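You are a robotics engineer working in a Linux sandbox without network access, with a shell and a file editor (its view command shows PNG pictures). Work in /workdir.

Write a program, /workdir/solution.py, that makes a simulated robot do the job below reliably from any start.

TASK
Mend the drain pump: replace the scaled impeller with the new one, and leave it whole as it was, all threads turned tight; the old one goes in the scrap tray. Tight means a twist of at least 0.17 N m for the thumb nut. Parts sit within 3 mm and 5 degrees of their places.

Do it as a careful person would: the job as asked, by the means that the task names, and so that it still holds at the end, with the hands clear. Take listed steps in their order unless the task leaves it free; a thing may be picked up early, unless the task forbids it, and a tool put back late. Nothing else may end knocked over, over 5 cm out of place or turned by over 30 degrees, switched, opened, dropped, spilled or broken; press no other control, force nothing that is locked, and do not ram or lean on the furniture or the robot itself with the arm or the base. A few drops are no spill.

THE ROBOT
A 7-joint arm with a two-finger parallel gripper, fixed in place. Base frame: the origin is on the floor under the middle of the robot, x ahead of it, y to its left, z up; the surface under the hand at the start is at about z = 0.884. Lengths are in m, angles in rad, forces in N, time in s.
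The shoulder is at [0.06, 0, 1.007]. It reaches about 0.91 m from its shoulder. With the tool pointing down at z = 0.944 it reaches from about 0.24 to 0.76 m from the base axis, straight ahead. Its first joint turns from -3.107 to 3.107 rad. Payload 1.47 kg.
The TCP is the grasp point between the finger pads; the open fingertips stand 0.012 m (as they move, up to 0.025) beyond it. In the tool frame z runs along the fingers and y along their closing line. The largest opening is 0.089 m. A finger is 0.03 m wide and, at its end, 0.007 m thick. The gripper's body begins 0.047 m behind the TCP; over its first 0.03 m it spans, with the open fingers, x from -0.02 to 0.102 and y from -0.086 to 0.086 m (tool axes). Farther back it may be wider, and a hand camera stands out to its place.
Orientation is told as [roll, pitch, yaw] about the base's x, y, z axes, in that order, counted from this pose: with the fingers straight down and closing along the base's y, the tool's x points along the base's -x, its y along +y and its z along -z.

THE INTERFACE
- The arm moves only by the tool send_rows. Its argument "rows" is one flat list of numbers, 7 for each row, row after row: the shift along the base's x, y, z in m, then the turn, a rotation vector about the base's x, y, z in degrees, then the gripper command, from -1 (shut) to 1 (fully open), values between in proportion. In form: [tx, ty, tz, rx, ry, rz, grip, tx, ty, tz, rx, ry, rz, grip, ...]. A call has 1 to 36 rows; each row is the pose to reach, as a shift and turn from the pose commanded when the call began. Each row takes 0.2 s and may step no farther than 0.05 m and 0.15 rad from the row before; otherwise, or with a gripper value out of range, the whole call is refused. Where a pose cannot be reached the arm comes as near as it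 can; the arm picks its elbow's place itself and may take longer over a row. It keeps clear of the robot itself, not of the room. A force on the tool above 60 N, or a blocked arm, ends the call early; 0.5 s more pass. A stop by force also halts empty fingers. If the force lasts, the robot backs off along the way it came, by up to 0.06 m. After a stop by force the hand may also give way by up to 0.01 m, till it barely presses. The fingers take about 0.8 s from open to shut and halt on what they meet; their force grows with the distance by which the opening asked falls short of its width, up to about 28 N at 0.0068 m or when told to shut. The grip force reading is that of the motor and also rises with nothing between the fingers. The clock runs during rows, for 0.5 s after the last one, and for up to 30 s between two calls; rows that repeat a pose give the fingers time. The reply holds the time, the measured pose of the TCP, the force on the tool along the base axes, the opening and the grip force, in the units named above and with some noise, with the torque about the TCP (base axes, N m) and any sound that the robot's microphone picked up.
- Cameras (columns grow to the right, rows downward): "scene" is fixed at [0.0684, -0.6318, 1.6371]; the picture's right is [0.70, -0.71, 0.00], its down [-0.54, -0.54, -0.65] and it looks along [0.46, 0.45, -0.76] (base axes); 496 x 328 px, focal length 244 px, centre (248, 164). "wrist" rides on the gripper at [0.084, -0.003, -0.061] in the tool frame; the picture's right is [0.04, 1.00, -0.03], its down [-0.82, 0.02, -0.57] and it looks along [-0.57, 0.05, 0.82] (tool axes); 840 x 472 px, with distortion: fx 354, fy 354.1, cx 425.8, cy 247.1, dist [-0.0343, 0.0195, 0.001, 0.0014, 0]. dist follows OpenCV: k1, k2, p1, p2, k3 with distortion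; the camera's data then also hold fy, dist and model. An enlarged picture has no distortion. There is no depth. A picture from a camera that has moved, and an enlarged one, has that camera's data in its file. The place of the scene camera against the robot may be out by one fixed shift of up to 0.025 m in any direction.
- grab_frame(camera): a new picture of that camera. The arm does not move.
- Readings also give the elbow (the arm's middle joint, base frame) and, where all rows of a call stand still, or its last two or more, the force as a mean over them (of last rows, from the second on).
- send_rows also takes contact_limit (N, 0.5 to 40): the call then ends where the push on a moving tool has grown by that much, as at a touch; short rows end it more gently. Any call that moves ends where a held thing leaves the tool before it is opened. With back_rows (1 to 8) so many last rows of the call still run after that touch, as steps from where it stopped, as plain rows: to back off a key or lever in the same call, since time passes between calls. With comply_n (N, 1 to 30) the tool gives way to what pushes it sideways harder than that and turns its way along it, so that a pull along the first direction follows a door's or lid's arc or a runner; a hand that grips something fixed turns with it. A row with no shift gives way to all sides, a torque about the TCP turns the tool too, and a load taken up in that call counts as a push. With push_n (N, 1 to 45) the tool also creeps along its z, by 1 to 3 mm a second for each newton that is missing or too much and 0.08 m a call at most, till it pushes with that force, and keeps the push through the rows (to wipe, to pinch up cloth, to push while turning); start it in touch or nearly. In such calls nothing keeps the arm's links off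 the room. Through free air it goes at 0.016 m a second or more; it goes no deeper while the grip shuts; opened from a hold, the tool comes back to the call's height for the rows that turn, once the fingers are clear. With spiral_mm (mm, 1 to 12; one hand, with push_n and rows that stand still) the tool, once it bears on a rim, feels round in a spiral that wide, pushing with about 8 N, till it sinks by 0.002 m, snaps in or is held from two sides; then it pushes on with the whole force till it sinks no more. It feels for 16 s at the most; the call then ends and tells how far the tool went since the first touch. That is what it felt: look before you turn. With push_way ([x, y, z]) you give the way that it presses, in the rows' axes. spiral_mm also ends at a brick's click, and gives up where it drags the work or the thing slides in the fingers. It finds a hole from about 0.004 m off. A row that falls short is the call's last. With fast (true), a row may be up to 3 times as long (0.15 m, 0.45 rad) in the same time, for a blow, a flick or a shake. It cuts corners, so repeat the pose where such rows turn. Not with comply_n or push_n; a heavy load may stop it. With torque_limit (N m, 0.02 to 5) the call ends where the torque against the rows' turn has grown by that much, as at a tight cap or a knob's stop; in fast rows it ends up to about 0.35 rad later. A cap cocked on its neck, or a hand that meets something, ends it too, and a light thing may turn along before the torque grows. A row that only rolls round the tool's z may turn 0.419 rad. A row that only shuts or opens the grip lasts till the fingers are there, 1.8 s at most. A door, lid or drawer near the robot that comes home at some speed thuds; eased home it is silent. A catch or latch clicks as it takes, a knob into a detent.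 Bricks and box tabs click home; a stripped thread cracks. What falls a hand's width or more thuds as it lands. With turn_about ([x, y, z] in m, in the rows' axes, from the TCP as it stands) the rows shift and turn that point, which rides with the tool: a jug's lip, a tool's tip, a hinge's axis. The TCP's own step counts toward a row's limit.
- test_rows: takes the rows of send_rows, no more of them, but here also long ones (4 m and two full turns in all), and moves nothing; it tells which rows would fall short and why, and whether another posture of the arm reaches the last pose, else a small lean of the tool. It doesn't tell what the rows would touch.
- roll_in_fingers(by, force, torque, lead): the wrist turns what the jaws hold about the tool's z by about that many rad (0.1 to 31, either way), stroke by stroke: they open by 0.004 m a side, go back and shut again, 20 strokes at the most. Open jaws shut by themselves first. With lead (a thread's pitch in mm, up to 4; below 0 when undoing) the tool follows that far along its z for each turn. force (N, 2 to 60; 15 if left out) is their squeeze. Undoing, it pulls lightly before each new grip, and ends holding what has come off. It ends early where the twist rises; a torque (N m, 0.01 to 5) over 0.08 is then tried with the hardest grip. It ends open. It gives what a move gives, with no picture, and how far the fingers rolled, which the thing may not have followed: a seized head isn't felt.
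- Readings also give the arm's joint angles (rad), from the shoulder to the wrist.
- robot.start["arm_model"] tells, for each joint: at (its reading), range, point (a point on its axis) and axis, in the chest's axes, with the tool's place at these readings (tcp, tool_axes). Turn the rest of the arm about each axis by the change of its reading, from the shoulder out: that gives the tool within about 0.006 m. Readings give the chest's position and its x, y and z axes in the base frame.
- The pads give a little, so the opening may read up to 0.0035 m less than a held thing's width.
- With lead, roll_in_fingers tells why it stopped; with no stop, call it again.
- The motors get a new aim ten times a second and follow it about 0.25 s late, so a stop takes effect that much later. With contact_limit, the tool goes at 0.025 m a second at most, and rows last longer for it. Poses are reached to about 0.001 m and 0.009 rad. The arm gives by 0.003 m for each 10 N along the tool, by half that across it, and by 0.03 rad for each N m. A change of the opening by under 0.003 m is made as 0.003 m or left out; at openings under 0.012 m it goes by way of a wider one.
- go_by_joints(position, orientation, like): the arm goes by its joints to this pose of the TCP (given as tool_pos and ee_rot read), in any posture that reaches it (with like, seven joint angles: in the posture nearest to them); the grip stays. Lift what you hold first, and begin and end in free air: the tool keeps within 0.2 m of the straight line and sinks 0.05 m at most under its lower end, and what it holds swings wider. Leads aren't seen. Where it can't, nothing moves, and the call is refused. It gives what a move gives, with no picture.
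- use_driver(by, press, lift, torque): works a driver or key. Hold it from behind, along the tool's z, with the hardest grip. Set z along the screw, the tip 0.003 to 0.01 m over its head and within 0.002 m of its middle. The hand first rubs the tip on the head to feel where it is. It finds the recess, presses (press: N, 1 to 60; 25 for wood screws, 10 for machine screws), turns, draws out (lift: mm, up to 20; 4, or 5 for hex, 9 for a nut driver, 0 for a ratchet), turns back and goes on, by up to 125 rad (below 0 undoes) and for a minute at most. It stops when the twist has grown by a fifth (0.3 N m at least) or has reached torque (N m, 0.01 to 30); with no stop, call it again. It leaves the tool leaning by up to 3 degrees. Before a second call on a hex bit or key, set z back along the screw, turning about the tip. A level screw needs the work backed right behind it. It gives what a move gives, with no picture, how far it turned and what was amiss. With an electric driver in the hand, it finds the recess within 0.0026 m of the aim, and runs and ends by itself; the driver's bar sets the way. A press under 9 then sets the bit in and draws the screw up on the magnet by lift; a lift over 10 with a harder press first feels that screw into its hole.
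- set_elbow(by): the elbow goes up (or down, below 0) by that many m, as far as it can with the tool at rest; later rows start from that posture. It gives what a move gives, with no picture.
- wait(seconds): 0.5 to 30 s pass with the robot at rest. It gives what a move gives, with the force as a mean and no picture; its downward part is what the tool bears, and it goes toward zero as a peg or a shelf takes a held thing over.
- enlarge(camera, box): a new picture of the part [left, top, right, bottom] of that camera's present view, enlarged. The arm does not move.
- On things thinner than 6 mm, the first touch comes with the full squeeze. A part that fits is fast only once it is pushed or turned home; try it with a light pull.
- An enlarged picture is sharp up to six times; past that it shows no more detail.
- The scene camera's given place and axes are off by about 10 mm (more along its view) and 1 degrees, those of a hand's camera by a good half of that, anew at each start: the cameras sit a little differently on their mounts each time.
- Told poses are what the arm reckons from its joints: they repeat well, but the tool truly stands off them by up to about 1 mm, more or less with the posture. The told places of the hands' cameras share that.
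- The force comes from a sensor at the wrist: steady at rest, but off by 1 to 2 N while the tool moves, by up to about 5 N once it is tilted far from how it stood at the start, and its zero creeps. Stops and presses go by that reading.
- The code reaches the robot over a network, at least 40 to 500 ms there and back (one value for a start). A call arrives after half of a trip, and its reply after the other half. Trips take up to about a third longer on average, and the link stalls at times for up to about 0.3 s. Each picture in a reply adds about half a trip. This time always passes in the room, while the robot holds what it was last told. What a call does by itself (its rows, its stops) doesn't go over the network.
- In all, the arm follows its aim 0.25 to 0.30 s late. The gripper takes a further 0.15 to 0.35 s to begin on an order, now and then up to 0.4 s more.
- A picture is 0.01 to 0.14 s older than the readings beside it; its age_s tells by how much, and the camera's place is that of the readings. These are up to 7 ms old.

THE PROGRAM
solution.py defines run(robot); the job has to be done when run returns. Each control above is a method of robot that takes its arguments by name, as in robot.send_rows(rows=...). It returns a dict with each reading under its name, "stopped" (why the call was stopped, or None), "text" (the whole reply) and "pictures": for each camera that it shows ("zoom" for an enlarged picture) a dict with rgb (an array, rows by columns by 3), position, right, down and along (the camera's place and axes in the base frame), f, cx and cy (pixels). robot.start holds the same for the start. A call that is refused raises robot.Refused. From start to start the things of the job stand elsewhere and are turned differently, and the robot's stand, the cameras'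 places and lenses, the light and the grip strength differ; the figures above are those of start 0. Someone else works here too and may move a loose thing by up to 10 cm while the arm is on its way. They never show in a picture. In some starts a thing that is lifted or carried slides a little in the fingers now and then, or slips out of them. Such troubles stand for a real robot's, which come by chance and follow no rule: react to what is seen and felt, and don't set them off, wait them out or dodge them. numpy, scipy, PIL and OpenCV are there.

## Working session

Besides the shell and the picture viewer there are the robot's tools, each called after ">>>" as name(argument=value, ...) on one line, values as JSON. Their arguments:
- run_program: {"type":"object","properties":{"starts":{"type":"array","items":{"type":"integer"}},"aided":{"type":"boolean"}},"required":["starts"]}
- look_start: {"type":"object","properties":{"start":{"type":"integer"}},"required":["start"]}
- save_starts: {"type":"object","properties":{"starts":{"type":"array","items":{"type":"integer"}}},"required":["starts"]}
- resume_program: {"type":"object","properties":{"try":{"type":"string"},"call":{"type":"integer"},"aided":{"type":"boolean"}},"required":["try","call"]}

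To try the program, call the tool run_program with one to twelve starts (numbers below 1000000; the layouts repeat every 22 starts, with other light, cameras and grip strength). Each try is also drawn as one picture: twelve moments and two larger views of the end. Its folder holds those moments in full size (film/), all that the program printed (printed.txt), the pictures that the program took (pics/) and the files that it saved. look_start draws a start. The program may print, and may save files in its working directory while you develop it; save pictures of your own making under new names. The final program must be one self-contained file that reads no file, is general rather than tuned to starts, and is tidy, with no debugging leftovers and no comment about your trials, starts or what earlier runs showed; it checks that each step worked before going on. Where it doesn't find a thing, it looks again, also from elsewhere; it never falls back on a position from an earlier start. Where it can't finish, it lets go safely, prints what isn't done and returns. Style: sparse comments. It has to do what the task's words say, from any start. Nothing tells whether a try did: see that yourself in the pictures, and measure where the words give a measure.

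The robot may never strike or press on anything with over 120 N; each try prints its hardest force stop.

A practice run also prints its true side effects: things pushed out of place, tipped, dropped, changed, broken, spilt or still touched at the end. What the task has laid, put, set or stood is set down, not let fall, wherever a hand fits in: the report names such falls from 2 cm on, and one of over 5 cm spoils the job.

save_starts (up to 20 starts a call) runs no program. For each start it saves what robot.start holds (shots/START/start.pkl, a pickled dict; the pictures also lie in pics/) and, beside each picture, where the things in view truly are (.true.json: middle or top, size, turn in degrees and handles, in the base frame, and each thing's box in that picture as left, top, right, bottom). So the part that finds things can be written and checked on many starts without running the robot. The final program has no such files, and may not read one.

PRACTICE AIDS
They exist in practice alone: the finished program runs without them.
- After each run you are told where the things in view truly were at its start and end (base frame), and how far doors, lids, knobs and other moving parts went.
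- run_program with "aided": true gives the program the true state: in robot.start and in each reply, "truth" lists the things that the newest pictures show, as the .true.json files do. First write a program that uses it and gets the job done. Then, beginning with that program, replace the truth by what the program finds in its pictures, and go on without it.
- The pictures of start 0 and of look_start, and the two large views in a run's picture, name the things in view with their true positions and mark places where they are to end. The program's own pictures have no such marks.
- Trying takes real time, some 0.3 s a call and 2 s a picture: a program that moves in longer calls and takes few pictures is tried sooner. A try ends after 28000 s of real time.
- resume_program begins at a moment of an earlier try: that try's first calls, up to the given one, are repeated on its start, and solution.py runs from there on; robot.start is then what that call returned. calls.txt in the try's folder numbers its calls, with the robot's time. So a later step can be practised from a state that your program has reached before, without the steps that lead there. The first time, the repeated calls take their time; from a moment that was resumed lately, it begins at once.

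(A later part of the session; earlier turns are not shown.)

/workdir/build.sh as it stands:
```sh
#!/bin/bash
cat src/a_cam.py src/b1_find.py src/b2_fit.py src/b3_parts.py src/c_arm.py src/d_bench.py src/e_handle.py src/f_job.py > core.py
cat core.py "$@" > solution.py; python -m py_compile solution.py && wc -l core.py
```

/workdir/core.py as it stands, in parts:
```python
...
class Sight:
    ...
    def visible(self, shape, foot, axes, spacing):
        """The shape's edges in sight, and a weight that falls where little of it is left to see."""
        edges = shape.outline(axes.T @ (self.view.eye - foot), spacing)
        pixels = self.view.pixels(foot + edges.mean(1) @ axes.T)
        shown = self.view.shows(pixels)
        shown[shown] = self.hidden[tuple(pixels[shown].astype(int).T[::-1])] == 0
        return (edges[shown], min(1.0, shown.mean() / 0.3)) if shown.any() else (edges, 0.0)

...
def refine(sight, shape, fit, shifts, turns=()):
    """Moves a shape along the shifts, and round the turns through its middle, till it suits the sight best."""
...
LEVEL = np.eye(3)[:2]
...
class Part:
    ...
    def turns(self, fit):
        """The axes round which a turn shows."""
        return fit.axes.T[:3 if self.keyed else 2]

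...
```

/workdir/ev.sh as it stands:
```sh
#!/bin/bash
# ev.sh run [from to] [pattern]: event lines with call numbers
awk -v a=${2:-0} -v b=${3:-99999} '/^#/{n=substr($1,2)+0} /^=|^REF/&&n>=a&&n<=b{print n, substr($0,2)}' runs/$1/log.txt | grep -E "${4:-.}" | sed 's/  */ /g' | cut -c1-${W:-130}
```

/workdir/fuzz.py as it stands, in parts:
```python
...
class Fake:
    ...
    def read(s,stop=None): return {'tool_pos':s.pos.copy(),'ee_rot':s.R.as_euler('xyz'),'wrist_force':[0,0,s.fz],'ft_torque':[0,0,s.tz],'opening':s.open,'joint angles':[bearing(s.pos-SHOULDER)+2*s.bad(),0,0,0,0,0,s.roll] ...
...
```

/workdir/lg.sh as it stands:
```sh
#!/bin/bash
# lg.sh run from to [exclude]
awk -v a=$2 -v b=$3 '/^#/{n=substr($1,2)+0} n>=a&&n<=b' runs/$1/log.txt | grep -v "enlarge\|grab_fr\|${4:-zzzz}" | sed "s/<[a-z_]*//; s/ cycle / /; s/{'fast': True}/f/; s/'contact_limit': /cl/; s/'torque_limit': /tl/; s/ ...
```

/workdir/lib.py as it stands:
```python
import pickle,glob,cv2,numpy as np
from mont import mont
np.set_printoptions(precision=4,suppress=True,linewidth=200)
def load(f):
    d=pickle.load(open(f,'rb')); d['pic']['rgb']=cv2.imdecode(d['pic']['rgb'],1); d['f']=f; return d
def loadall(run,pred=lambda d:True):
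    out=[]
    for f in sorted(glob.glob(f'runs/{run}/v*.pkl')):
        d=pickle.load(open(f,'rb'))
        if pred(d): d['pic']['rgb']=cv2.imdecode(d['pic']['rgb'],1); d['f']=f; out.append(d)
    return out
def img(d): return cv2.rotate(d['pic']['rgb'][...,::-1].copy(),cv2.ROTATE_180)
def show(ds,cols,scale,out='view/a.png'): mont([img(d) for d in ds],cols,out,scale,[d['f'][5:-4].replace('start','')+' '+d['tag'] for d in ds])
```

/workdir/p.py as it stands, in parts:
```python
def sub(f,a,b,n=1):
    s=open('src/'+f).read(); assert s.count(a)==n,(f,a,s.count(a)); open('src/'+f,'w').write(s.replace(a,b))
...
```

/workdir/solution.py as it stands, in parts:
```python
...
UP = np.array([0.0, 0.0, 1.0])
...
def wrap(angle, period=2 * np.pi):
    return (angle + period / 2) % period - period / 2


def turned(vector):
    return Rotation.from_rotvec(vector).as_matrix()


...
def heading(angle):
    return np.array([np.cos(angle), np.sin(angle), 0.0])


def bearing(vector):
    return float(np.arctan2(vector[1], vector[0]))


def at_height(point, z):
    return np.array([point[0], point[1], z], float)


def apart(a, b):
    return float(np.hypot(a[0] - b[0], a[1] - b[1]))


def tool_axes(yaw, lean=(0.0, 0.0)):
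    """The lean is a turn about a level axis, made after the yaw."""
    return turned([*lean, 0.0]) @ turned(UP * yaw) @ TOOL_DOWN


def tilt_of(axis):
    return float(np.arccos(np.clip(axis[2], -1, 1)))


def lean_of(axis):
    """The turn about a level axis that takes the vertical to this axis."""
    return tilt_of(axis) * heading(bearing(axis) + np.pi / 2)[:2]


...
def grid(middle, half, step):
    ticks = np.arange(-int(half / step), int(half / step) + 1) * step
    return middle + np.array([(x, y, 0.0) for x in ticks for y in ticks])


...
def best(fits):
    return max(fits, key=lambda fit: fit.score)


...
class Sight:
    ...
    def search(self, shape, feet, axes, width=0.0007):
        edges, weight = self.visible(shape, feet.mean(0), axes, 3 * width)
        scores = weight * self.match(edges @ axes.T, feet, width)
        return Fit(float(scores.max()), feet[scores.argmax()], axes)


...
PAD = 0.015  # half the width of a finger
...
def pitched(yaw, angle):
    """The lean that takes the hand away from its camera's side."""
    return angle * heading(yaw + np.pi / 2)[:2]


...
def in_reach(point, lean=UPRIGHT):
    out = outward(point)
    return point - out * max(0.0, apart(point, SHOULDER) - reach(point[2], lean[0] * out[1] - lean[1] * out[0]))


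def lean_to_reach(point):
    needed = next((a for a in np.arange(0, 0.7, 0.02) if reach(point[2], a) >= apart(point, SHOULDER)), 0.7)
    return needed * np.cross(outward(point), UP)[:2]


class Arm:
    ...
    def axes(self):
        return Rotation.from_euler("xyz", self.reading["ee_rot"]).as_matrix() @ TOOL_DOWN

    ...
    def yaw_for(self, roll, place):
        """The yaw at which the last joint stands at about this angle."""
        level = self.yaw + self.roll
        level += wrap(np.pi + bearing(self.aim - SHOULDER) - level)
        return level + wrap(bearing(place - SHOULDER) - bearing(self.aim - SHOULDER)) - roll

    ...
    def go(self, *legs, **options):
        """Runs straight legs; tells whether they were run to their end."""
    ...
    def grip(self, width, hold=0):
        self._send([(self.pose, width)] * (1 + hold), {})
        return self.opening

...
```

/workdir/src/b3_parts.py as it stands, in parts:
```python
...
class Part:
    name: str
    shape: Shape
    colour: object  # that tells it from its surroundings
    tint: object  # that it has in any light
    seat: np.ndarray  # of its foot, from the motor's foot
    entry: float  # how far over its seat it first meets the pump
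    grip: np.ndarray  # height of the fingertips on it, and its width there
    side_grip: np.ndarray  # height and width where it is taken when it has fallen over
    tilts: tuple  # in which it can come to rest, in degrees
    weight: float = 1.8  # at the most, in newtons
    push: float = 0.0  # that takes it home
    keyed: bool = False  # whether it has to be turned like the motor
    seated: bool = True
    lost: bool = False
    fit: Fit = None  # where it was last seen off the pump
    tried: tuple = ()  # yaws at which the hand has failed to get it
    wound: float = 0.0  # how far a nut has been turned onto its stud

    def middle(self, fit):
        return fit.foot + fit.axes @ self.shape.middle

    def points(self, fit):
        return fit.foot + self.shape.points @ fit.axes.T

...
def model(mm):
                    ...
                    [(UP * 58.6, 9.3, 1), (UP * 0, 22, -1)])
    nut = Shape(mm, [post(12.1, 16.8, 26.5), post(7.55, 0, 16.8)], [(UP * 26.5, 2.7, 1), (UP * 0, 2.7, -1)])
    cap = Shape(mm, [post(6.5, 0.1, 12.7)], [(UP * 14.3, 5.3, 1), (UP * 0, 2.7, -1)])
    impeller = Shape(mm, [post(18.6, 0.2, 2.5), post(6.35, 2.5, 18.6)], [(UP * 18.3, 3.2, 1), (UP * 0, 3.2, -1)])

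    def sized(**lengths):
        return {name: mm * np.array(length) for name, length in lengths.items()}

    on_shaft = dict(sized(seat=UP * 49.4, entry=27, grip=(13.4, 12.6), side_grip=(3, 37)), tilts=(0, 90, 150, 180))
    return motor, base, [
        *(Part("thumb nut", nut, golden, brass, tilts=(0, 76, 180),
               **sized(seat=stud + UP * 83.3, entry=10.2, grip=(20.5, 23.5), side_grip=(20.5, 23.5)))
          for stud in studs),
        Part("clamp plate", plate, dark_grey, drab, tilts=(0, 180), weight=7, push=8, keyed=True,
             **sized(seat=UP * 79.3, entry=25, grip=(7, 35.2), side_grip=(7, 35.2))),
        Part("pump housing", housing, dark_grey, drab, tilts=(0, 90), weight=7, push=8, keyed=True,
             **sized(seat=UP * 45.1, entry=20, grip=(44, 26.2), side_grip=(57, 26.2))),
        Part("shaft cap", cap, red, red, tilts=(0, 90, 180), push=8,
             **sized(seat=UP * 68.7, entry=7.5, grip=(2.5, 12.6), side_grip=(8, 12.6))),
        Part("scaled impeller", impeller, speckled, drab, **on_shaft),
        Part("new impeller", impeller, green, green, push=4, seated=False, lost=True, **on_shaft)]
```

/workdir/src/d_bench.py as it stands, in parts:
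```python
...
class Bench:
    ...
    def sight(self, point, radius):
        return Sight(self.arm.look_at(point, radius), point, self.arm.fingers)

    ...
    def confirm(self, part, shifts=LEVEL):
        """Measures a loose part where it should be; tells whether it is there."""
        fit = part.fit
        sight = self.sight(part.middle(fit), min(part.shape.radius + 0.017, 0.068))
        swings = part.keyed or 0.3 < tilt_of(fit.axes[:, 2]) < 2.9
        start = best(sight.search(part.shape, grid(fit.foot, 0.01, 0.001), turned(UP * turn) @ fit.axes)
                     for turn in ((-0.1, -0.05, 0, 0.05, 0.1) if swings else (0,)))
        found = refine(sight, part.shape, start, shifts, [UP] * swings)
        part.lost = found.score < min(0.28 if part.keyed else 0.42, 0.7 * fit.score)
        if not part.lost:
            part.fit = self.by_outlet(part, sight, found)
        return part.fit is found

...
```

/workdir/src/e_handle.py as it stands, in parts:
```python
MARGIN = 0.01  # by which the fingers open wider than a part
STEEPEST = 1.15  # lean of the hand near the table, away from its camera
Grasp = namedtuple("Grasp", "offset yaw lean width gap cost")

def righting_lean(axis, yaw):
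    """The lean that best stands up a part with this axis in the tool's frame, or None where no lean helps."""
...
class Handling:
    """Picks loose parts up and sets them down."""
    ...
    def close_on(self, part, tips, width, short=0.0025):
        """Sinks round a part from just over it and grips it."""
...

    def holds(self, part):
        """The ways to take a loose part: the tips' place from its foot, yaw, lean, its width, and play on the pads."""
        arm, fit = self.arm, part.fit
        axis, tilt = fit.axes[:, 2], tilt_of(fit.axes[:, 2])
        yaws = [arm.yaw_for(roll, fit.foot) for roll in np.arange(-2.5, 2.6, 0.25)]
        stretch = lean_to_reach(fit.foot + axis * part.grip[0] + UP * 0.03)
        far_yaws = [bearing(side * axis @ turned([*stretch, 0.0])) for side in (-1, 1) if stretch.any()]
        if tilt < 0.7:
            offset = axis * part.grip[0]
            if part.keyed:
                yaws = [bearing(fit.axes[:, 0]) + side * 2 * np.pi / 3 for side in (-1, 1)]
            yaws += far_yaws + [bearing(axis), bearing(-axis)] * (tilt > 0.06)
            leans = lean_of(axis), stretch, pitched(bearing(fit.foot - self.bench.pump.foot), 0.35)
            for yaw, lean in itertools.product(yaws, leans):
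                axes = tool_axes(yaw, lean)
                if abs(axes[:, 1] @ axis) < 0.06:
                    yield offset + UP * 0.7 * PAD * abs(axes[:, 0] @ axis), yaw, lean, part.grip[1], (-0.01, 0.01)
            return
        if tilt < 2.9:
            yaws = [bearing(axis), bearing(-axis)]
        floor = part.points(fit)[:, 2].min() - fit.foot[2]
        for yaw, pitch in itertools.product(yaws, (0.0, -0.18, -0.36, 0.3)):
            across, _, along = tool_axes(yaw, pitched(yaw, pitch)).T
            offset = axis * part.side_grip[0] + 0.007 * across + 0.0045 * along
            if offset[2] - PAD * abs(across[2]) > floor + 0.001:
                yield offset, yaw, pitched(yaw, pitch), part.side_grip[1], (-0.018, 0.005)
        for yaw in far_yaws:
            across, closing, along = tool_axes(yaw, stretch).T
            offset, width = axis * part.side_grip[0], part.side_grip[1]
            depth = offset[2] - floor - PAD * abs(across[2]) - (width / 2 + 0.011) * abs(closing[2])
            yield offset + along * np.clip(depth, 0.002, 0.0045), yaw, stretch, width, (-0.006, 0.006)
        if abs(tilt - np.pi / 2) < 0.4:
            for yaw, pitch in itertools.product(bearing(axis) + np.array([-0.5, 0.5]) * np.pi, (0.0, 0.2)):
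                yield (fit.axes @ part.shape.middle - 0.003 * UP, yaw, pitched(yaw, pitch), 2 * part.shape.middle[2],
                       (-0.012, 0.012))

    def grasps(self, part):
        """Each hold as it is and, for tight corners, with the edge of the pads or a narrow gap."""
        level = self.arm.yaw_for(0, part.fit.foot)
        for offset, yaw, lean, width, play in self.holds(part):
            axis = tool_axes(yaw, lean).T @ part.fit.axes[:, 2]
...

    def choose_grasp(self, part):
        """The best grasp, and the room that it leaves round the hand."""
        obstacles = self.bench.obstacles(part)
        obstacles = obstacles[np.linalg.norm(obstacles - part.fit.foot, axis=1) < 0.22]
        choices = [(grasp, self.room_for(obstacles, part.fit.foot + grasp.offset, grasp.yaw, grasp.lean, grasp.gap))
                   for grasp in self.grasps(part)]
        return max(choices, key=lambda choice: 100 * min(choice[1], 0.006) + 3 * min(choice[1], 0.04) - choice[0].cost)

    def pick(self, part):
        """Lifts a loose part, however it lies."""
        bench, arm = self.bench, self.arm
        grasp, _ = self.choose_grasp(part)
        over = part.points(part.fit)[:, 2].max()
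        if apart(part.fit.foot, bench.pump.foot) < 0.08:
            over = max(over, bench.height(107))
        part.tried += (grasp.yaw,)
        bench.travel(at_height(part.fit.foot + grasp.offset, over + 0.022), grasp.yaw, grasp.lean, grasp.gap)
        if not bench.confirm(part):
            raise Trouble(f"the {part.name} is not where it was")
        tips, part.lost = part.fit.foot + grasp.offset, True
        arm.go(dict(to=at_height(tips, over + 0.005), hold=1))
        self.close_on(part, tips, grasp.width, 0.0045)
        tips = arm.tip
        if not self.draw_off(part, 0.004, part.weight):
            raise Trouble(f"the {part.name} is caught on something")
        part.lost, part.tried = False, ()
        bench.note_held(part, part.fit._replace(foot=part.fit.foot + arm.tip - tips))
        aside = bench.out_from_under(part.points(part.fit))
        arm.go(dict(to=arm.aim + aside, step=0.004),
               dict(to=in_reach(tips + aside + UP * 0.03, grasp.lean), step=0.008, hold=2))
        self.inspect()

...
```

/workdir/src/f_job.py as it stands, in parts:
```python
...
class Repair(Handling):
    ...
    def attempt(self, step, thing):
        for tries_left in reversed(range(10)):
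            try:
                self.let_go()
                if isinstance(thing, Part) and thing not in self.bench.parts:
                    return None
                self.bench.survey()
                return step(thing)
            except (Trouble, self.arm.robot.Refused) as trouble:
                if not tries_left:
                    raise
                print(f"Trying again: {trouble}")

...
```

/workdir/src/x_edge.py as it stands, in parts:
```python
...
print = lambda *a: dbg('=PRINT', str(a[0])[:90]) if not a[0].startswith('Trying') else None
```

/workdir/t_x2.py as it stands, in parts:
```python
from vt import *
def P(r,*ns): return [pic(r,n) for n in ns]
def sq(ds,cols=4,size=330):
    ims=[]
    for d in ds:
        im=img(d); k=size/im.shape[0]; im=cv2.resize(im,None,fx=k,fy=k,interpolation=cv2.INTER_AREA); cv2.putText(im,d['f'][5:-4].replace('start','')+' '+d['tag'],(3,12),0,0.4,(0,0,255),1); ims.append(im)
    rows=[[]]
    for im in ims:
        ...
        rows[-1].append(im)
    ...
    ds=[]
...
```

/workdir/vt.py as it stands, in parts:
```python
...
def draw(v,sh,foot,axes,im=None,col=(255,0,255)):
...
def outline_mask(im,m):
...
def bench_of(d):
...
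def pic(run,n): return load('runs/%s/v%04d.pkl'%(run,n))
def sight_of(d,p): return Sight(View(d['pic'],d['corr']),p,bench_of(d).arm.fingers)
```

```bash
cd /workdir; for s in 342 300 302 304 308 310; do echo == $s; W=90 ./ev.sh 040_start$s 0 9999 "PRINT|TROUBLE|CRASH|DROP|CROSS" | sed -E 's/CROSS (.).* ([0-9.]+) \[([-0-9]+)\.. ([-0-9]+)\.. [0-9.]+\] y[-0-9.]+ (t[0-9]+).*/x\1 \3,\4 \5/; s/TROUBLE the /!/; s/ the thumb nut| thumb nut//' | tr '\n' ';'; echo; done
```

```text
== 342
26 xn 652,-315 t0;116 DROP 0.764;131 xt 806,-200 t75;158 xt 316,-321 t75;187 DROP 0.737;197 xt 368,-612 t179;222 xt 285,-337 t73;230 !thumb nut has left the fingers;238 xt 287,-337 t66;248 !hand was stopped on its way (stopped in row 5: the held thing left the too;256 xt 363,-328 t76;302 !hand was stopped on its way (stopped in row 13: the held thing left the to;310 xt 400,-394 t178;321 !hand was stopped on its way (stopped in row 14: the held thing left the to;330 xt 194,-374 t179;354 xt 291,-333 t73;383 DROP 0.765;397 xt 845,-280 t71;447 DROP new impeller 0.74;456 xn 369,-664 t0;490 PRINT The pump is mended.;
== 300
28 xn 538,-291 t0;76 DROP 0.757;90 xt 780,-271 t68;93 !thumb nut is not where it was;107 xt 780,-271 t67;129 xt 367,-491 t72;139 !hand was stopped on its way (stopped in row 18: the held thing left the to;153 xt 341,-467 t75;163 !hand was stopped on its way (stopped in row 21: the held thing left the to;172 xt 490,-242 t73;195 xt 396,-161 t76;224 DROP 0.744;233 xt 820,-275 t179;245 !hand was stopped on its way (stopped in row 14: the held thing left the to;259 xt 610,-320 t75;300 xt 602,-248 t76;329 DROP 0.744;343 xt 787,-202 t75;393 DROP new impeller 0.713;402 xn 694,-321 t0;436 PRINT The pump is mended.;
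== 302
26 xn 613,-169 t0;91 DROP 0.742;101 xt 823,-127 t179;112 !hand was stopped on its way (stopped in row 6: the held thing left the too;121 xt 394,-263 t179;131 !hand was stopped on its way (stopped in row 19: the held thing left the to;139 xt 538,-213 t73;187 DROP 0.723;197 xt 796,-1 t179;223 xt 302,-297 t65;252 DROP 0.723;261 xt 802,-140 t179;290 xt 304,-309 t76;339 DROP new impeller 0.714;349 xn 772,-70 t0;385 PRINT The pump is mended.;
== 304
26 xn 586,-307 t0;84 DROP 0.774;104 xt 835,-95 t75;126 xt 548,-230 t76;149 xt 276,-359 t76;178 DROP 0.768;188 xt 232,-732 t75;208 !thumb nut is not where it was;216 xt 266,-365 t76;245 DROP 0.749;260 xt 267,-735 t65;263 !thumb nut is not where it was;277 xt 267,-735 t65;297 !thumb nut is not where it was;310 xt 553,-228 t76;376 DROP new impeller 0.72;389 xn 754,-211 t0;426 PRINT The pump is mended.;
== 308
25 xn 530,-336 t0;68 DROP 0.774;82 xt 259,-717 t76;102 !thumb nut is not where it was;111 xt 275,-472 t72;134 xt 238,-512 t76;163 DROP 0.751;173 xt 298,-680 t71;176 !thumb nut is not where it was;190 xt 299,-680 t71;193 !thumb nut is not where it was;207 xt 298,-680 t71;227 !thumb nut is not where it was;235 xt 273,-471 t72;259 xt 230,-347 t73;288 DROP 0.747;297 xt 269,-671 t73;321 xt 234,-343 t72;324 !thumb nut is not where it was;332 xt 233,-343 t73;372 xt 189,-384 t73;424 DROP new impeller 0.757;434 xn 313,-726 t0;440 !fingers have missed the new impeller;449 xn 312,-726 t0;455 !fingers have missed the new impeller;463 xn 312,-728 t0;469 !fingers have missed the new impeller;479 xn 316,-731 t0;485 !fingers have missed the new impeller;493 xn 316,-732 t0;499 !fingers have missed the new impeller;508 xn 311,-737 t0;514 !fingers have missed the new impeller;524 xn 312,-737 t0;530 !fingers have missed the new impeller;539 xn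 312,-740 t0;545 !fingers have missed the new impeller;554 xn 312,-741 t0;560 !fingers have missed the new impeller;570 xn 313,-741 t0;576 !fingers have missed the new impeller;576 PRINT Giving up: the fingers have missed the new impeller. Not done: get.;
== 310
25 xn 436,-493 t0;89 DROP 0.755;98 xt -121,-709 t178;122 xt 24,-429 t76;151 DROP 0.725;160 xt 35,-670 t179;166 !fingers do not get round;174 xt 35,-670 t179;180 !fingers do not get round;189 xt 35,-670 t179;195 !fingers do not get round;203 xt 35,-670 t179;213 !hand was stopped on its way (stopped in row 12: the held thing left the to;222 xt 131,-619 t179;232 !hand was stopped on its way (stopped in row 9: the held thing left the too;240 xt 103,-644 t75;246 !fingers do not get round;255 xt 103,-644 t75;261 !fingers do not get round;269 xt 103,-644 t75;272 !thumb nut is not where it was;281 xt 103,-644 t75;287 !fingers do not get round;296 xt 103,-644 t75;302 !fingers do not get round;302 PRINT Giving up: the fingers do not get round. Not done: toss; get; toss;
```

```bash
cd /workdir && ./lg.sh 040_start308 434 440 "PUMP"; grep "pinch" runs/040_start308/log.txt | tail -10 | grep -o " o [0-9.]*" | tr '\n' ' '; echo; ./lg.sh 040_start310 160 166; ./ev.sh 040_start310 170 302 GRASP; grep -B1 "do not get round" runs/040_start310/log.txt | grep -o "p .* r \|[MF] .* Tz" | tr '\n' ' '; python t_x2.py 040_start308:434:446 040_start310:153:164 040_start310:234:243
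```

```text
=CROSS new impel 0.66 [313.1 -726.1 887.4] y0.0 t0.0 at [103 -317 3] true d[0 0 -4] t0
=GRASP [0. 0. 0.0166] roll 0.00 [-0.2833 -0.0987] w 12.7 gap 22.7 cost 0.02 room 18.9
#435 t930 get_to f p 302.5 -697.7 1006.4 y1.90 M 0.7 -1.2 0.4 Tz 0.01 o 21.9 g0
#436 t935 get_to {cl8} p 310.9 -719.3 926.4 y1.90 M 0.7 -1.1 0.5 Tz 0.01 o 21.9 g0
=CONFIRM new impel True 0.78 [313.6 -726.1 887.4] y0.0 t0.0 floor -5.9
#438 t936 pick p 310.6 -719.1 910.1 y1.90 F 0.4 -1.2 0.6 Tz 0.02 o 21.9 g0
#439 t937 lower {cl3.0} p 310.7 -719.0 903.2 y1.90 F 0.6 -1.1 0.4 Tz 0.00 o 21.9 g0
#440 t939 grip p 310.6 -719.4 904.1 y1.90 M 0.7 -1.2 1.8 Tz 0.00 o 0.0 g22
=TROUBLE the fingers have missed the new impeller
 o 0.0  o 0.0  o 0.0  o 0.0  o 0.0  o 0.0  o 0.0  o 0.0  o 0.0  o 0.0 
=CROSS thumb nut 0.70 [35.5 -670.1 910.4] y180.0 t179.6 at [32 -292 5] true d[0 0 -1] t180
=GRASP [-0.0068 -0.0002 -0.0249] roll 1.50 [-0. 0.] w 23.4 gap 33.4 cost 0.44 room 20.6
#161 t327 get_to f p 29.4 -654.4 1006.4 y0.03 M 0.1 0.2 -0.3 Tz -0.01 o 33.2 g0
#162 t331 get_to {cl8} p 28.9 -670.4 932.5 y0.04 M 0.0 0.1 -0.5 Tz -0.01 o 33.2 g0
=CONFIRM thumb nut True 0.72 [35.1 -670.1 910.4] y180.0 t179.6 floor 18.3
#164 t332 pick p 28.5 -670.3 915.1 y0.04 F 0.0 0.0 -0.2 Tz -0.01 o 33.2 g0
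#165 t335 lower {cl3.0} p 28.3 -670.3 891.5 y0.04 F 0.0 0.3 0.5 Tz 0.00 o 33.2 g0 STOP8
#166 t336 lower p 28.3 -670.3 891.5 y0.04 M 0.2 0.2 1.8 Tz 0.00 o 33.2 g0
=TROUBLE the fingers do not get round the thumb nut
174 GRASP [ 0.0066 0.0027 -0.0249] roll -2.00 [ 0. -0.] w 23.4 gap 33.4 cost 0.43 room 13.2
189 GRASP [-0.006 0.0031 -0.0249] roll 2.00 [0. 0.] w 23.4 gap 33.4 cost 0.43 room 13.1
203 GRASP [-0.0058 -0.0035 -0.0249] roll 1.00 [-0. 0.] w 23.4 gap 33.4 cost 0.45 room 15.6
222 GRASP [-0.0046 0.0053 -0.0249] roll 2.50 [0. 0.] w 23.4 gap 33.4 cost 0.42 room 7.8
240 GRASP [ 0.0078 -0.0101 0.0004] roll -2.16 [ 0.1216 -0.1588] w 26.4 gap 36.4 cost 0.67 room 1.9
255 GRASP [ 0.0077 -0.0102 0.0004] roll 0.99 [-0. 0.] w 26.4 gap 36.4 cost 0.58 room 1.8
269 GRASP [ 0.0162 -0.0213 0.0007] roll -0.58 [-0. -0.] w 23.4 gap 33.4 cost 0.09 room -5.7
281 GRASP [ 0.0077 -0.0102 0.0004] roll -2.16 [ 0. -0.] w 26.4 gap 36.4 cost 1.06 room 1.9
296 GRASP [ 0.0077 -0.0102 0.0003] roll 0.99 [-0. 0.] w 26.4 gap 36.4 cost 1.08 room 0.1
p 28.3 -670.3 891.5 r  M 0.2 0.2 1.8 Tz p 42.4 -667.6 891.5 r  M 0.1 0.6 1.9 Tz p 29.3 -666.9 891.3 r  M 0.5 0.3 1.4 Tz p 108.4 -658.4 918.3 r  M -0.4 -0.3 1.6 Tz p 111.3 -655.1 916.1 r  M 0.4 0.3 1.4 Tz p 111.6 -655.2 916.2 r  M 0.4 0.1 1.4 Tz p 111.6 -655.4 916.3 r  M 0.1 0.3 1.7 Tz 
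```

View /workdir/view/a.png

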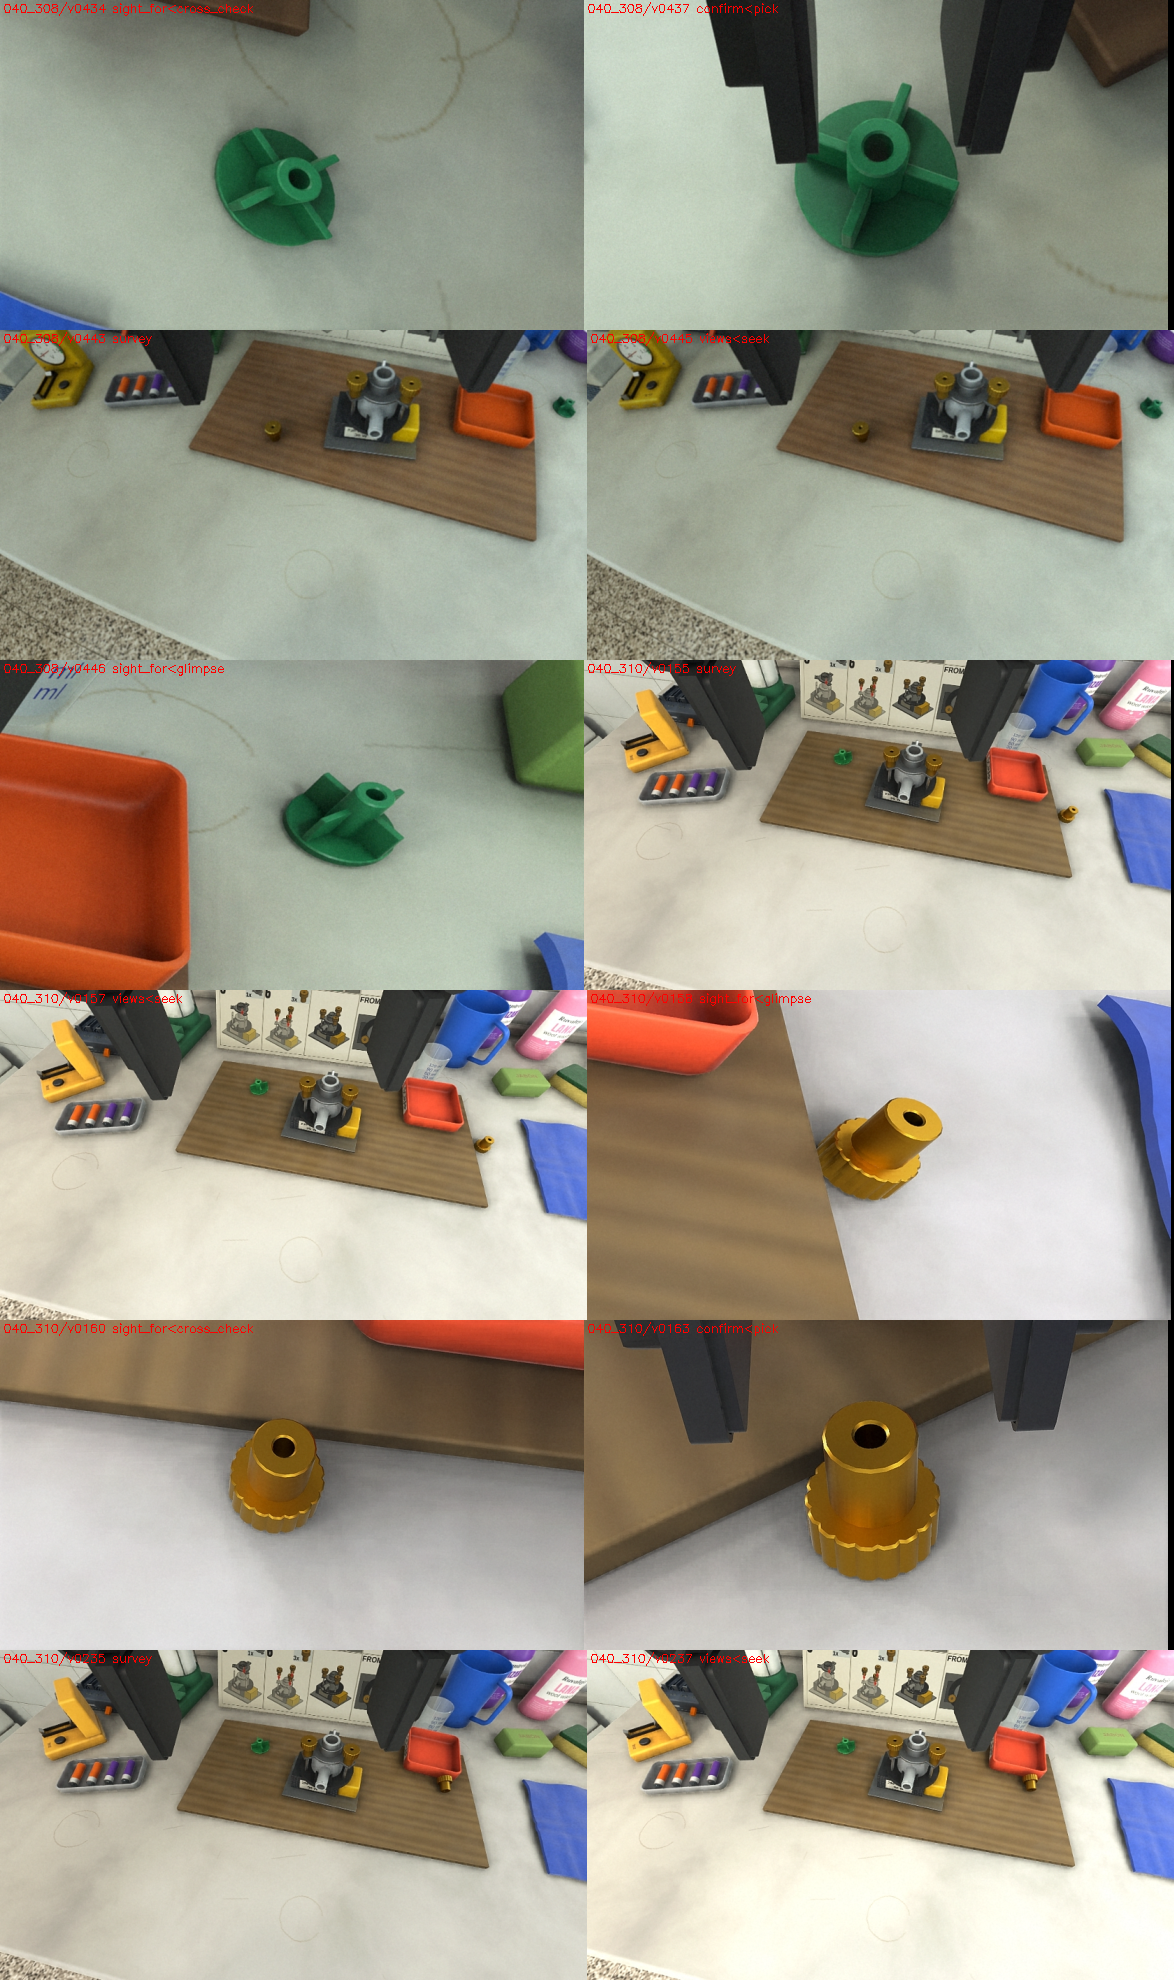

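```bash
cd /workdir && cat > t_tr.py <<'EOF'
from vt import *
last=None
for f in sorted(glob.glob('runs/%s/v*.pkl'%sys.argv[1])):
    d=pickle.load(open(f,'rb'))
    for t in d['truth'] or []:
        if t['name']=='scrap tray':
            c=np.array(t['centre'])
            if last is None or np.linalg.norm(c-last)>.0015: print(f[-8:-4],d['tag'],c,t['yaw']); last=c
EOF
python t_tr.py 040_start310; ./lg.sh 040_start310 297 304; ./ev.sh 040_start308 173 212 "CONFIRM|CROSS"; ./ev.sh 040_start304 260 282 "CONFIRM|CROSS";  ./ev.sh 040_start300 90 112 "CONFIRM|CROSS"; sed -n 1,40p vt.py
```

```text
0002 find_pump<__init__ [ 0.153 -0.685  0.904] 120.0
0222 sight_for<cross_check [ 0.165 -0.706  0.904] 115.0
0240 sight_for<cross_check [ 0.167 -0.712  0.904] 115.0
#297 t553 get_to f p 110.9 -653.0 1005.5 y0.65 M 0.1 0.1 -0.6 Tz 0.00 o 36.3 g0
#298 t557 get_to {cl8} p 111.1 -654.2 939.6 y0.65 M 0.1 0.0 -0.5 Tz 0.00 o 36.3 g0
=CONFIRM thumb nut True 0.85 [103.2 -644.5 898.8] y-41.0 t75.4 floor 6.6
#300 t558 pick p 111.4 -654.8 922.6 y0.65 F 0.2 0.4 -0.4 Tz 0.00 o 36.3 g0
#301 t560 lower {cl3.0} p 111.3 -655.1 916.1 y0.65 F -0.1 0.0 -0.1 Tz 0.00 o 36.3 g0 STOP4
#302 t561 lower p 111.6 -655.4 916.3 y0.65 M 0.1 0.3 1.7 Tz 0.00 o 36.9 g0
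=TROUBLE the fingers do not get round the thumb nut
=PRINT Giving up: the fingers do not get round the thumb nut. Not done: toss; get; toss; get.
#303 t563 let_go p 110.4 -647.3 1015.7 y0.65 F 0.4 0.0 -0.2 Tz -0.01 o 36.3 g0
#304 t567 get_to f p 192.2 -302.5 1168.4 y-0.77 M 0.3 0.6 -0.5 Tz 0.00 o 88.3 g0
173 CROSS thumb nut 0.51 [298.6 -680.6 893.7] y59.1 t71.9 at [63 -277 4] true d[0 0 -4] t76
176 CONFIRM thumb nut False 0.51 [298.6 -680.6 893.7] y59.1 t71.9 floor 0.4
190 CROSS thumb nut 0.50 [299.0 -680.6 893.6] y43.3 t71.9 at [63 -277 4] true d[0 0 -4] t76
193 CONFIRM thumb nut False 0.50 [299.0 -680.6 893.6] y43.3 t71.9 floor 0.3
207 CROSS thumb nut 0.50 [298.6 -680.6 893.6] y43.4 t71.8 at [63 -277 4] true d[0 0 -4] t76
210 CONFIRM thumb nut True 0.75 [298.6 -680.1 893.6] y41.9 t71.8 floor 0.3
260 CROSS thumb nut 0.43 [267.7 -735.1 886.6] y-12.8 t65.7 at [45 -409 6] true d[-2 0 -1] t78
263 CONFIRM thumb nut False 0.43 [267.7 -735.1 886.6] y-12.8 t65.7 floor 1.5
277 CROSS thumb nut 0.40 [267.7 -735.1 886.8] y-12.6 t65.4 at [45 -409 7] true d[-2 0 -1] t78
280 CONFIRM thumb nut True 0.48 [266.4 -735.5 886.8] y-11.1 t65.4 floor 1.6
90 CROSS thumb nut 0.47 [780.5 -271.3 888.9] y-43.3 t68.0 at [184 242 0] true d[0 1 0] t76
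93 CONFIRM thumb nut False 0.47 [780.5 -271.3 888.9] y-43.3 t68.0 floor -3.9
107 CROSS thumb nut 0.47 [780.3 -271.1 888.9] y-55.7 t67.9 at [184 242 0] true d[0 1 0] t76
110 CONFIRM thumb nut True 0.51 [780.5 -269.3 888.9] y-58.4 t67.9 floor -3.9
from core import *
from lib import *
import sys,time
def draw(v,sh,foot,axes,im=None,col=(255,0,255)):
    im=v.rgb[...,::-1].copy() if im is None else im
    e=foot+sh.outline(axes.T@(v.eye-foot),0.0012)@axes.T
    for p in v.pixels(e.mean(1)): cv2.circle(im,tuple(int(x) for x in np.round(p*16)),20,col,-1,cv2.LINE_AA,4)
    return im
def outline_mask(im,m):
    cv2.drawContours(im,cv2.findContours(m,cv2.RETR_LIST,cv2.CHAIN_APPROX_NONE)[0],-1,(255,255,0),1); return im
def fingers_(tip,axes,o):
    return [tip+np.array([(x,side*(o/2+y*(0.007+0.3*h)),-h-1.57*o*o) for x in (-.015,.015) for y in (0,1) for h in (0,0.06)])@axes.T for side in (-1,1)]
def bench_of(d):
    i=d['info'];b=Bench.__new__(Bench); b.mm=i['mm']; b.board=i['board']; b.motor,b.base,b.parts=model(b.mm); *b.nuts,b.plate,b.housing,b.cap,b.old,b.new=b.parts
    b.pump=Fit(*i['pump']); b.home=Fit(*i['home']); b.tray=i['tray']; b.held=None if i['held'] is None else b.parts[i['held']]; b.hold=i['hold'] and Fit(*i['hold'])
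    P=i["parts"]; P=P if len(P)==8 else P[:4]+P[3:]
    for p,(s,l,f) in zip(b.parts,P): p.seated,p.lost,p.fit=s,l,f and Fit(*f)
    a=b.arm=Arm.__new__(Arm); a.reading=d['reading']; a.correction=d['corr']; a.pose=a._felt(0.0)
    return b
def pic(run,n): return load('runs/%s/v%04d.pkl'%(run,n))
def sight_of(d,p): return Sight(View(d['pic'],d['corr']),p,bench_of(d).arm.fingers)
```

```bash
cd /workdir && python - <<'EOF'
from p import sub, between
sub('b3_parts.py','''    side_grip: np.ndarray  # height and width where it is taken when it has fallen over''','''    side_grips: np.ndarray  # heights and widths where it is taken when it has fallen over, the best first''')
sub('b3_parts.py','''    on_shaft = dict(sized(seat=UP * 49.4, entry=27, grip=(13.4, 12.6), side_grip=(3, 37)), tilts=(0, 90, 150, 180))''','''    on_shaft = dict(sized(seat=UP * 49.4, entry=27, grip=(13.4, 12.6), side_grips=[(3, 37)]), tilts=(0, 90, 150, 180))''')
sub('b3_parts.py','side_grip=(20.5, 23.5)','side_grips=[(20.5, 23.5), (7, 15)]')
sub('b3_parts.py','side_grip=(7, 35.2)','side_grips=[(7, 35.2)]')
sub('b3_parts.py','side_grip=(57, 26.2)','side_grips=[(57, 26.2)]')
sub('b3_parts.py','side_grip=(8, 12.6)','side_grips=[(8, 12.6)]')
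s=open('src/e_handle.py').read()
a=s.index('    def holds(self, part):'); z=s.index('    def choose_grasp')
s=s[:a]+'''    def holds(self, part):
        """The ways to take a loose part."""
        fit, axis = part.fit, part.fit.axes[:, 2]
        yaws = [self.arm.yaw_for(roll, fit.foot) for roll in np.arange(-2.5, 2.6, 0.25)]
        stretch = lean_to_reach(fit.foot + axis * part.grip[0] + UP * 0.03)
        far_yaws = [bearing(side * axis @ turned([*stretch, 0.0])) for side in (-1, 1) if stretch.any()]
        return (self.top_holds if tilt_of(axis) < 0.7 else self.side_holds)(part, yaws, far_yaws, stretch)

    def top_holds(self, part, yaws, far_yaws, stretch):
        fit, axis = part.fit, part.fit.axes[:, 2]
        if part.keyed:
            yaws = [bearing(fit.axes[:, 0]) + side * 2 * np.pi / 3 for side in (-1, 1)]
        yaws += far_yaws + [bearing(axis), bearing(-axis)] * (tilt_of(axis) > 0.06)
        leans = lean_of(axis), stretch, pitched(bearing(fit.foot - self.bench.pump.foot), 0.35)
        for yaw, lean in itertools.product(yaws, leans):
            across, closing, _ = tool_axes(yaw, lean).T
            if abs(closing @ axis) < 0.06:
                offset = axis * part.grip[0] + UP * 0.7 * PAD * abs(across @ axis)
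                yield Hold(offset, yaw, lean, part.grip[1], (-0.01, 0.01))

    def side_holds(self, part, yaws, far_yaws, stretch):
        fit, axis = part.fit, part.fit.axes[:, 2]
        if tilt_of(axis) < 2.9:
            yaws = [bearing(axis), bearing(-axis)]
        floor = part.points(fit)[:, 2].min() - fit.foot[2]
        for rank, (height, width) in enumerate(part.side_grips):
            for yaw, pitch in itertools.product(yaws, (0.0, -0.18, -0.36, 0.3)):
                across, _, along = tool_axes(yaw, pitched(yaw, pitch)).T
                offset = axis * height + 0.007 * across + 0.0045 * along
                if offset[2] - PAD * abs(across[2]) > floor + 0.001:
                    yield Hold(offset, yaw, pitched(yaw, pitch), width, (-0.018, 0.005), rank)
            for yaw in far_yaws:
                across, closing, along = tool_axes(yaw, stretch).T
                depth = axis[2] * height - floor - PAD * abs(across[2]) - (width / 2 + 0.011) * abs(closing[2])
                offset = axis * height + along * np.clip(depth, 0.002, 0.0045)
                yield Hold(offset, yaw, stretch, width, (-0.006, 0.006), rank)
        if abs(tilt_of(axis) - np.pi / 2) < 0.4:
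            for yaw, pitch in itertools.product(bearing(axis) + np.array([-0.5, 0.5]) * np.pi, (0.0, 0.2)):
                offset = fit.axes @ part.shape.middle - 0.003 * UP
                yield Hold(offset, yaw, pitched(yaw, pitch), 2 * part.shape.middle[2], (-0.012, 0.012))

    def grasps(self, part):
        """Each hold as it is and, for tight corners, with the edge of the pads or a narrow gap."""
        level = self.arm.yaw_for(0, part.fit.foot)
        for offset, yaw, lean, width, play, rank in self.holds(part):
            axis = tool_axes(yaw, lean).T @ part.fit.axes[:, 2]
            righting, roll = righting_lean(axis, 0.0), wrap(yaw - level)
            left = 3.0 if righting is None else tilt_of(tool_axes(0.0, righting) @ axis) + 0.3 * np.hypot(*righting)
            tips = part.fit.foot + offset
            cost = (0.2 * left - 0.02 * abs(roll) + 5 * (abs(roll) > 2.8) + 0.4 * rank
                    + 200 * apart(in_reach(tips + UP * 0.02, lean), tips)
                    + sum((0.2 + 0.5 * (abs(wrap(yaw - tried.yaw)) < 0.3)) * (tried.width == width)
                          for tried in part.tried))
            for shift, gap in itertools.product((0, *play), (MARGIN, 0.005)):
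                yield Grasp(offset - shift * heading(yaw), level + roll, lean, width, width + gap,
                            cost + 0.45 * (shift != 0) + 0.3 * (gap < MARGIN))

'''+s[z:]
open('src/e_handle.py','w').write(s)
sub('e_handle.py','''Grasp = namedtuple(''','''# The offset goes from the part's foot to the tips; the play is how far the pads may shift along it.
Hold = namedtuple("Hold", "offset yaw lean width play rank", defaults=[0])
Grasp = namedtuple(''')
sub('e_handle.py','''        part.tried += (grasp.yaw,)
''','''        before, deeper = part.fit.axes, 0.001 * min(len(part.tried), 4)
        part.tried += (grasp,)
''')
sub('e_handle.py','''        tips, part.lost = part.fit.foot + grasp.offset, True
        arm.go(dict(to=at_height(tips, over + 0.005), hold=1))
        self.close_on(part, tips, grasp.width, 0.0045)
''','''        swing = bearing(part.fit.axes @ before[0])
        tips, part.lost = part.fit.foot + turned(UP * swing) @ grasp.offset, True
        arm.go(dict(to=at_height(tips, over + 0.005), yaw=grasp.yaw + swing, hold=1))
        self.close_on(part, tips - UP * deeper, grasp.width, 0.0045 + deeper)
''')
sub('b3_parts.py','''# yaws at which the hand has failed to get it''','''# grasps with which the hand has failed to get it''')
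sub('d_bench.py','''        start = best(sight.search(part.shape, grid(fit.foot, 0.01, 0.001), turned(UP * turn) @ fit.axes)
                     for turn in ((-0.1, -0.05, 0, 0.05, 0.1) if swings else (0,)))
''','''        most = 2 if part.keyed else 6 * swings
        start = best(sight.search(part.shape, grid(fit.foot, 0.01, 0.001), turned(UP * 0.05 * k) @ fit.axes)
                     for k in range(-most, most + 1))
''')
sub('f_job.py','reversed(range(10))','reversed(range(15))')
EOF
./build.sh; awk 'length>120' solution.py; grep -n "side_grip\b\|tried" solution.py | cut -c1-110
cat > t_cf.py <<'EOF'
from vt import *
np.set_printoptions(precision=4,suppress=True)
for r,n in (('308',176),('308',193),('304',263),('300',93),('308',324),('310',272)):
    d=pic('040_start'+r,n); b=bench_of(d); p=b.nuts[0]; b.sight=lambda pt,rad: sight_of(d,pt); f=p.fit
    print(r,n,b.confirm(p),round(f.score,2),round(float(p.fit.score),2),round(bearing(p.fit.axes@f.axes[0]),2))
for r,n,k in (('310',163,0),('310',243,0),('308',437,7),('308',210,0),('308',114,0)):
    d=pic('040_start'+r,n); b=bench_of(d); p=b.parts[k]; h=Handling(b); print(r,n)
    for i in range(3):
        t=time.time(); g,room=h.choose_grasp(p); p.tried+=(g,); print('  ',g.offset,'%.2f'%g.yaw,g.lean,'w%.0f gap%.0f c%.2f room%.1f'%(g.width*1e3,g.gap*1e3,g.cost,room*1e3),'%.1fs'%(time.time()-t))
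EOF
python t_cf.py
```

```text
1850 core.py
491:    tried: tuple = ()  # grasps with which the hand has failed to get it
1274:                    + sum((0.2 + 0.5 * (abs(wrap(yaw - tried.yaw)) < 0.3)) * (tried.width == width)
1275:                          for tried in part.tried))
1295:        before, deeper = part.fit.axes, 0.001 * min(len(part.tried), 4)
1296:        part.tried += (grasp,)
1307:        part.lost, part.tried = False, ()
308 176 False 0.51 0.51 -0.0
308 193 False 0.5 0.5 0.0
304 263 False 0.43 0.43 0.0
300 93 False 0.47 0.47 -0.0
308 324 False 0.6 0.6 -0.0
310 272 False 0.68 0.68 -0.0
310 163
   [-0.0068 -0.0002 -0.0249] 0.03 [-0.  0.] w23 gap33 c0.44 room20.6 0.2s
   [ 0.0066  0.0027 -0.0249] 3.53 [ 0. -0.] w23 gap33 c0.63 room13.3 0.3s
   [-0.0049 -0.0002 -0.0137] 0.03 [ 0.0123 -0.3598] w15 gap25 c0.77 room24.8 0.3s
310 243
   [-0.002   0.0026 -0.0004] -4.06 [-0.2382 -0.1824] w15 gap25 c1.00 room7.6 0.0s
   [ 0.0078 -0.0101  0.0004] -2.49 [ 0.1216 -0.1588] w26 gap36 c0.67 room1.9 0.0s
   [ 0.0163 -0.0213  0.0007] -4.06 [-0. -0.] w23 gap33 c0.09 room-5.4 0.0s
308 437
   [0.     0.     0.0166] 1.91 [-0.2833 -0.0987] w13 gap23 c0.02 room18.9 0.1s
   [0.     0.     0.0166] 1.91 [-0.2833 -0.0987] w13 gap23 c0.72 room18.9 0.1s
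   [0.     0.     0.0166] 1.91 [-0.2833 -0.0987] w13 gap23 c1.42 room18.9 0.1s
308 210
   [ 0.0039  0.0051 -0.0023] 4.09 [-0.0936 -0.0352] w15 gap25 c0.43 room12.8 0.1s
   [0.0043 0.0064 0.0008] 4.12 [-0.1493  0.1005] w24 gap34 c0.47 room6.9 0.0s
   [ 0.0039  0.0051 -0.0023] 4.09 [-0.0936 -0.0352] w15 gap25 c1.13 room12.8 0.0s
308 114
   [0.0248 0.0123 0.0039] -2.68 [ 0.1338 -0.2685] w24 gap34 c0.12 room7.6 0.1s
   [ 0.0132  0.0066 -0.0001] -2.68 [ 0.1338 -0.2685] w15 gap25 c0.52 room18.3 0.1s
   [0.0114 0.0057 0.001 ] -4.25 [-0. -0.] w27 gap37 c0.60 room19.4 0.1s
```

```bash
cd /workdir && cat > t_cf.py <<'EOF'
from vt import *
ims=[]
for r,n in (('308',176),('308',193),('304',263),('300',93),('308',324),('310',272)):
    d=pic('040_start'+r,n); b=bench_of(d); p=b.nuts[0]; f=p.fit; s=sight_of(d,p.middle(f))
    st=best(s.search(p.shape,grid(f.foot,.01,.001),turned(UP*.05*k)@f.axes) for k in range(-6,7)); a=refine(s,p.shape,st,LEVEL,[UP]); c=refine(s,p.shape,st,LEVEL,p.turns(st))
    print(r,n,'%.2f %.2f %.2f'%(st.score,a.score,c.score),round(s.visible(p.shape,a.foot,a.axes,.0012)[1],2),round(bearing(a.axes@f.axes[0]),2),((a.foot-f.foot)*1e3).round(1))
    im=outline_mask(draw(s.view,p.shape,a.foot,a.axes),s.hidden); ims.append(cv2.resize(cv2.rotate(im,cv2.ROTATE_180)[:,140:700],(350,295),interpolation=cv2.INTER_AREA))
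cv2.imwrite('view/a.png',np.vstack([np.hstack(ims[:3]),np.hstack(ims[3:])]))
EOF
python t_cf.py
```

```text
308 176 0.55 0.34 0.58 1.0 -0.02 [2.2 3.3 0. ]
308 193 0.54 0.35 0.56 1.0 -0.04 [1.7 3.7 0. ]
304 263 0.21 0.21 0.67 1.0 -0.12 [1.4 2.2 0. ]
300 93 0.34 0.25 0.67 1.0 0.03 [-0.6  0.3  0. ]
308 324 0.60 0.41 0.58 1.0 0.05 [ 4.5 -0.2  0. ]
310 272 0.47 0.40 0.42 1.0 0.01 [-0.  -0.1  0. ]
```

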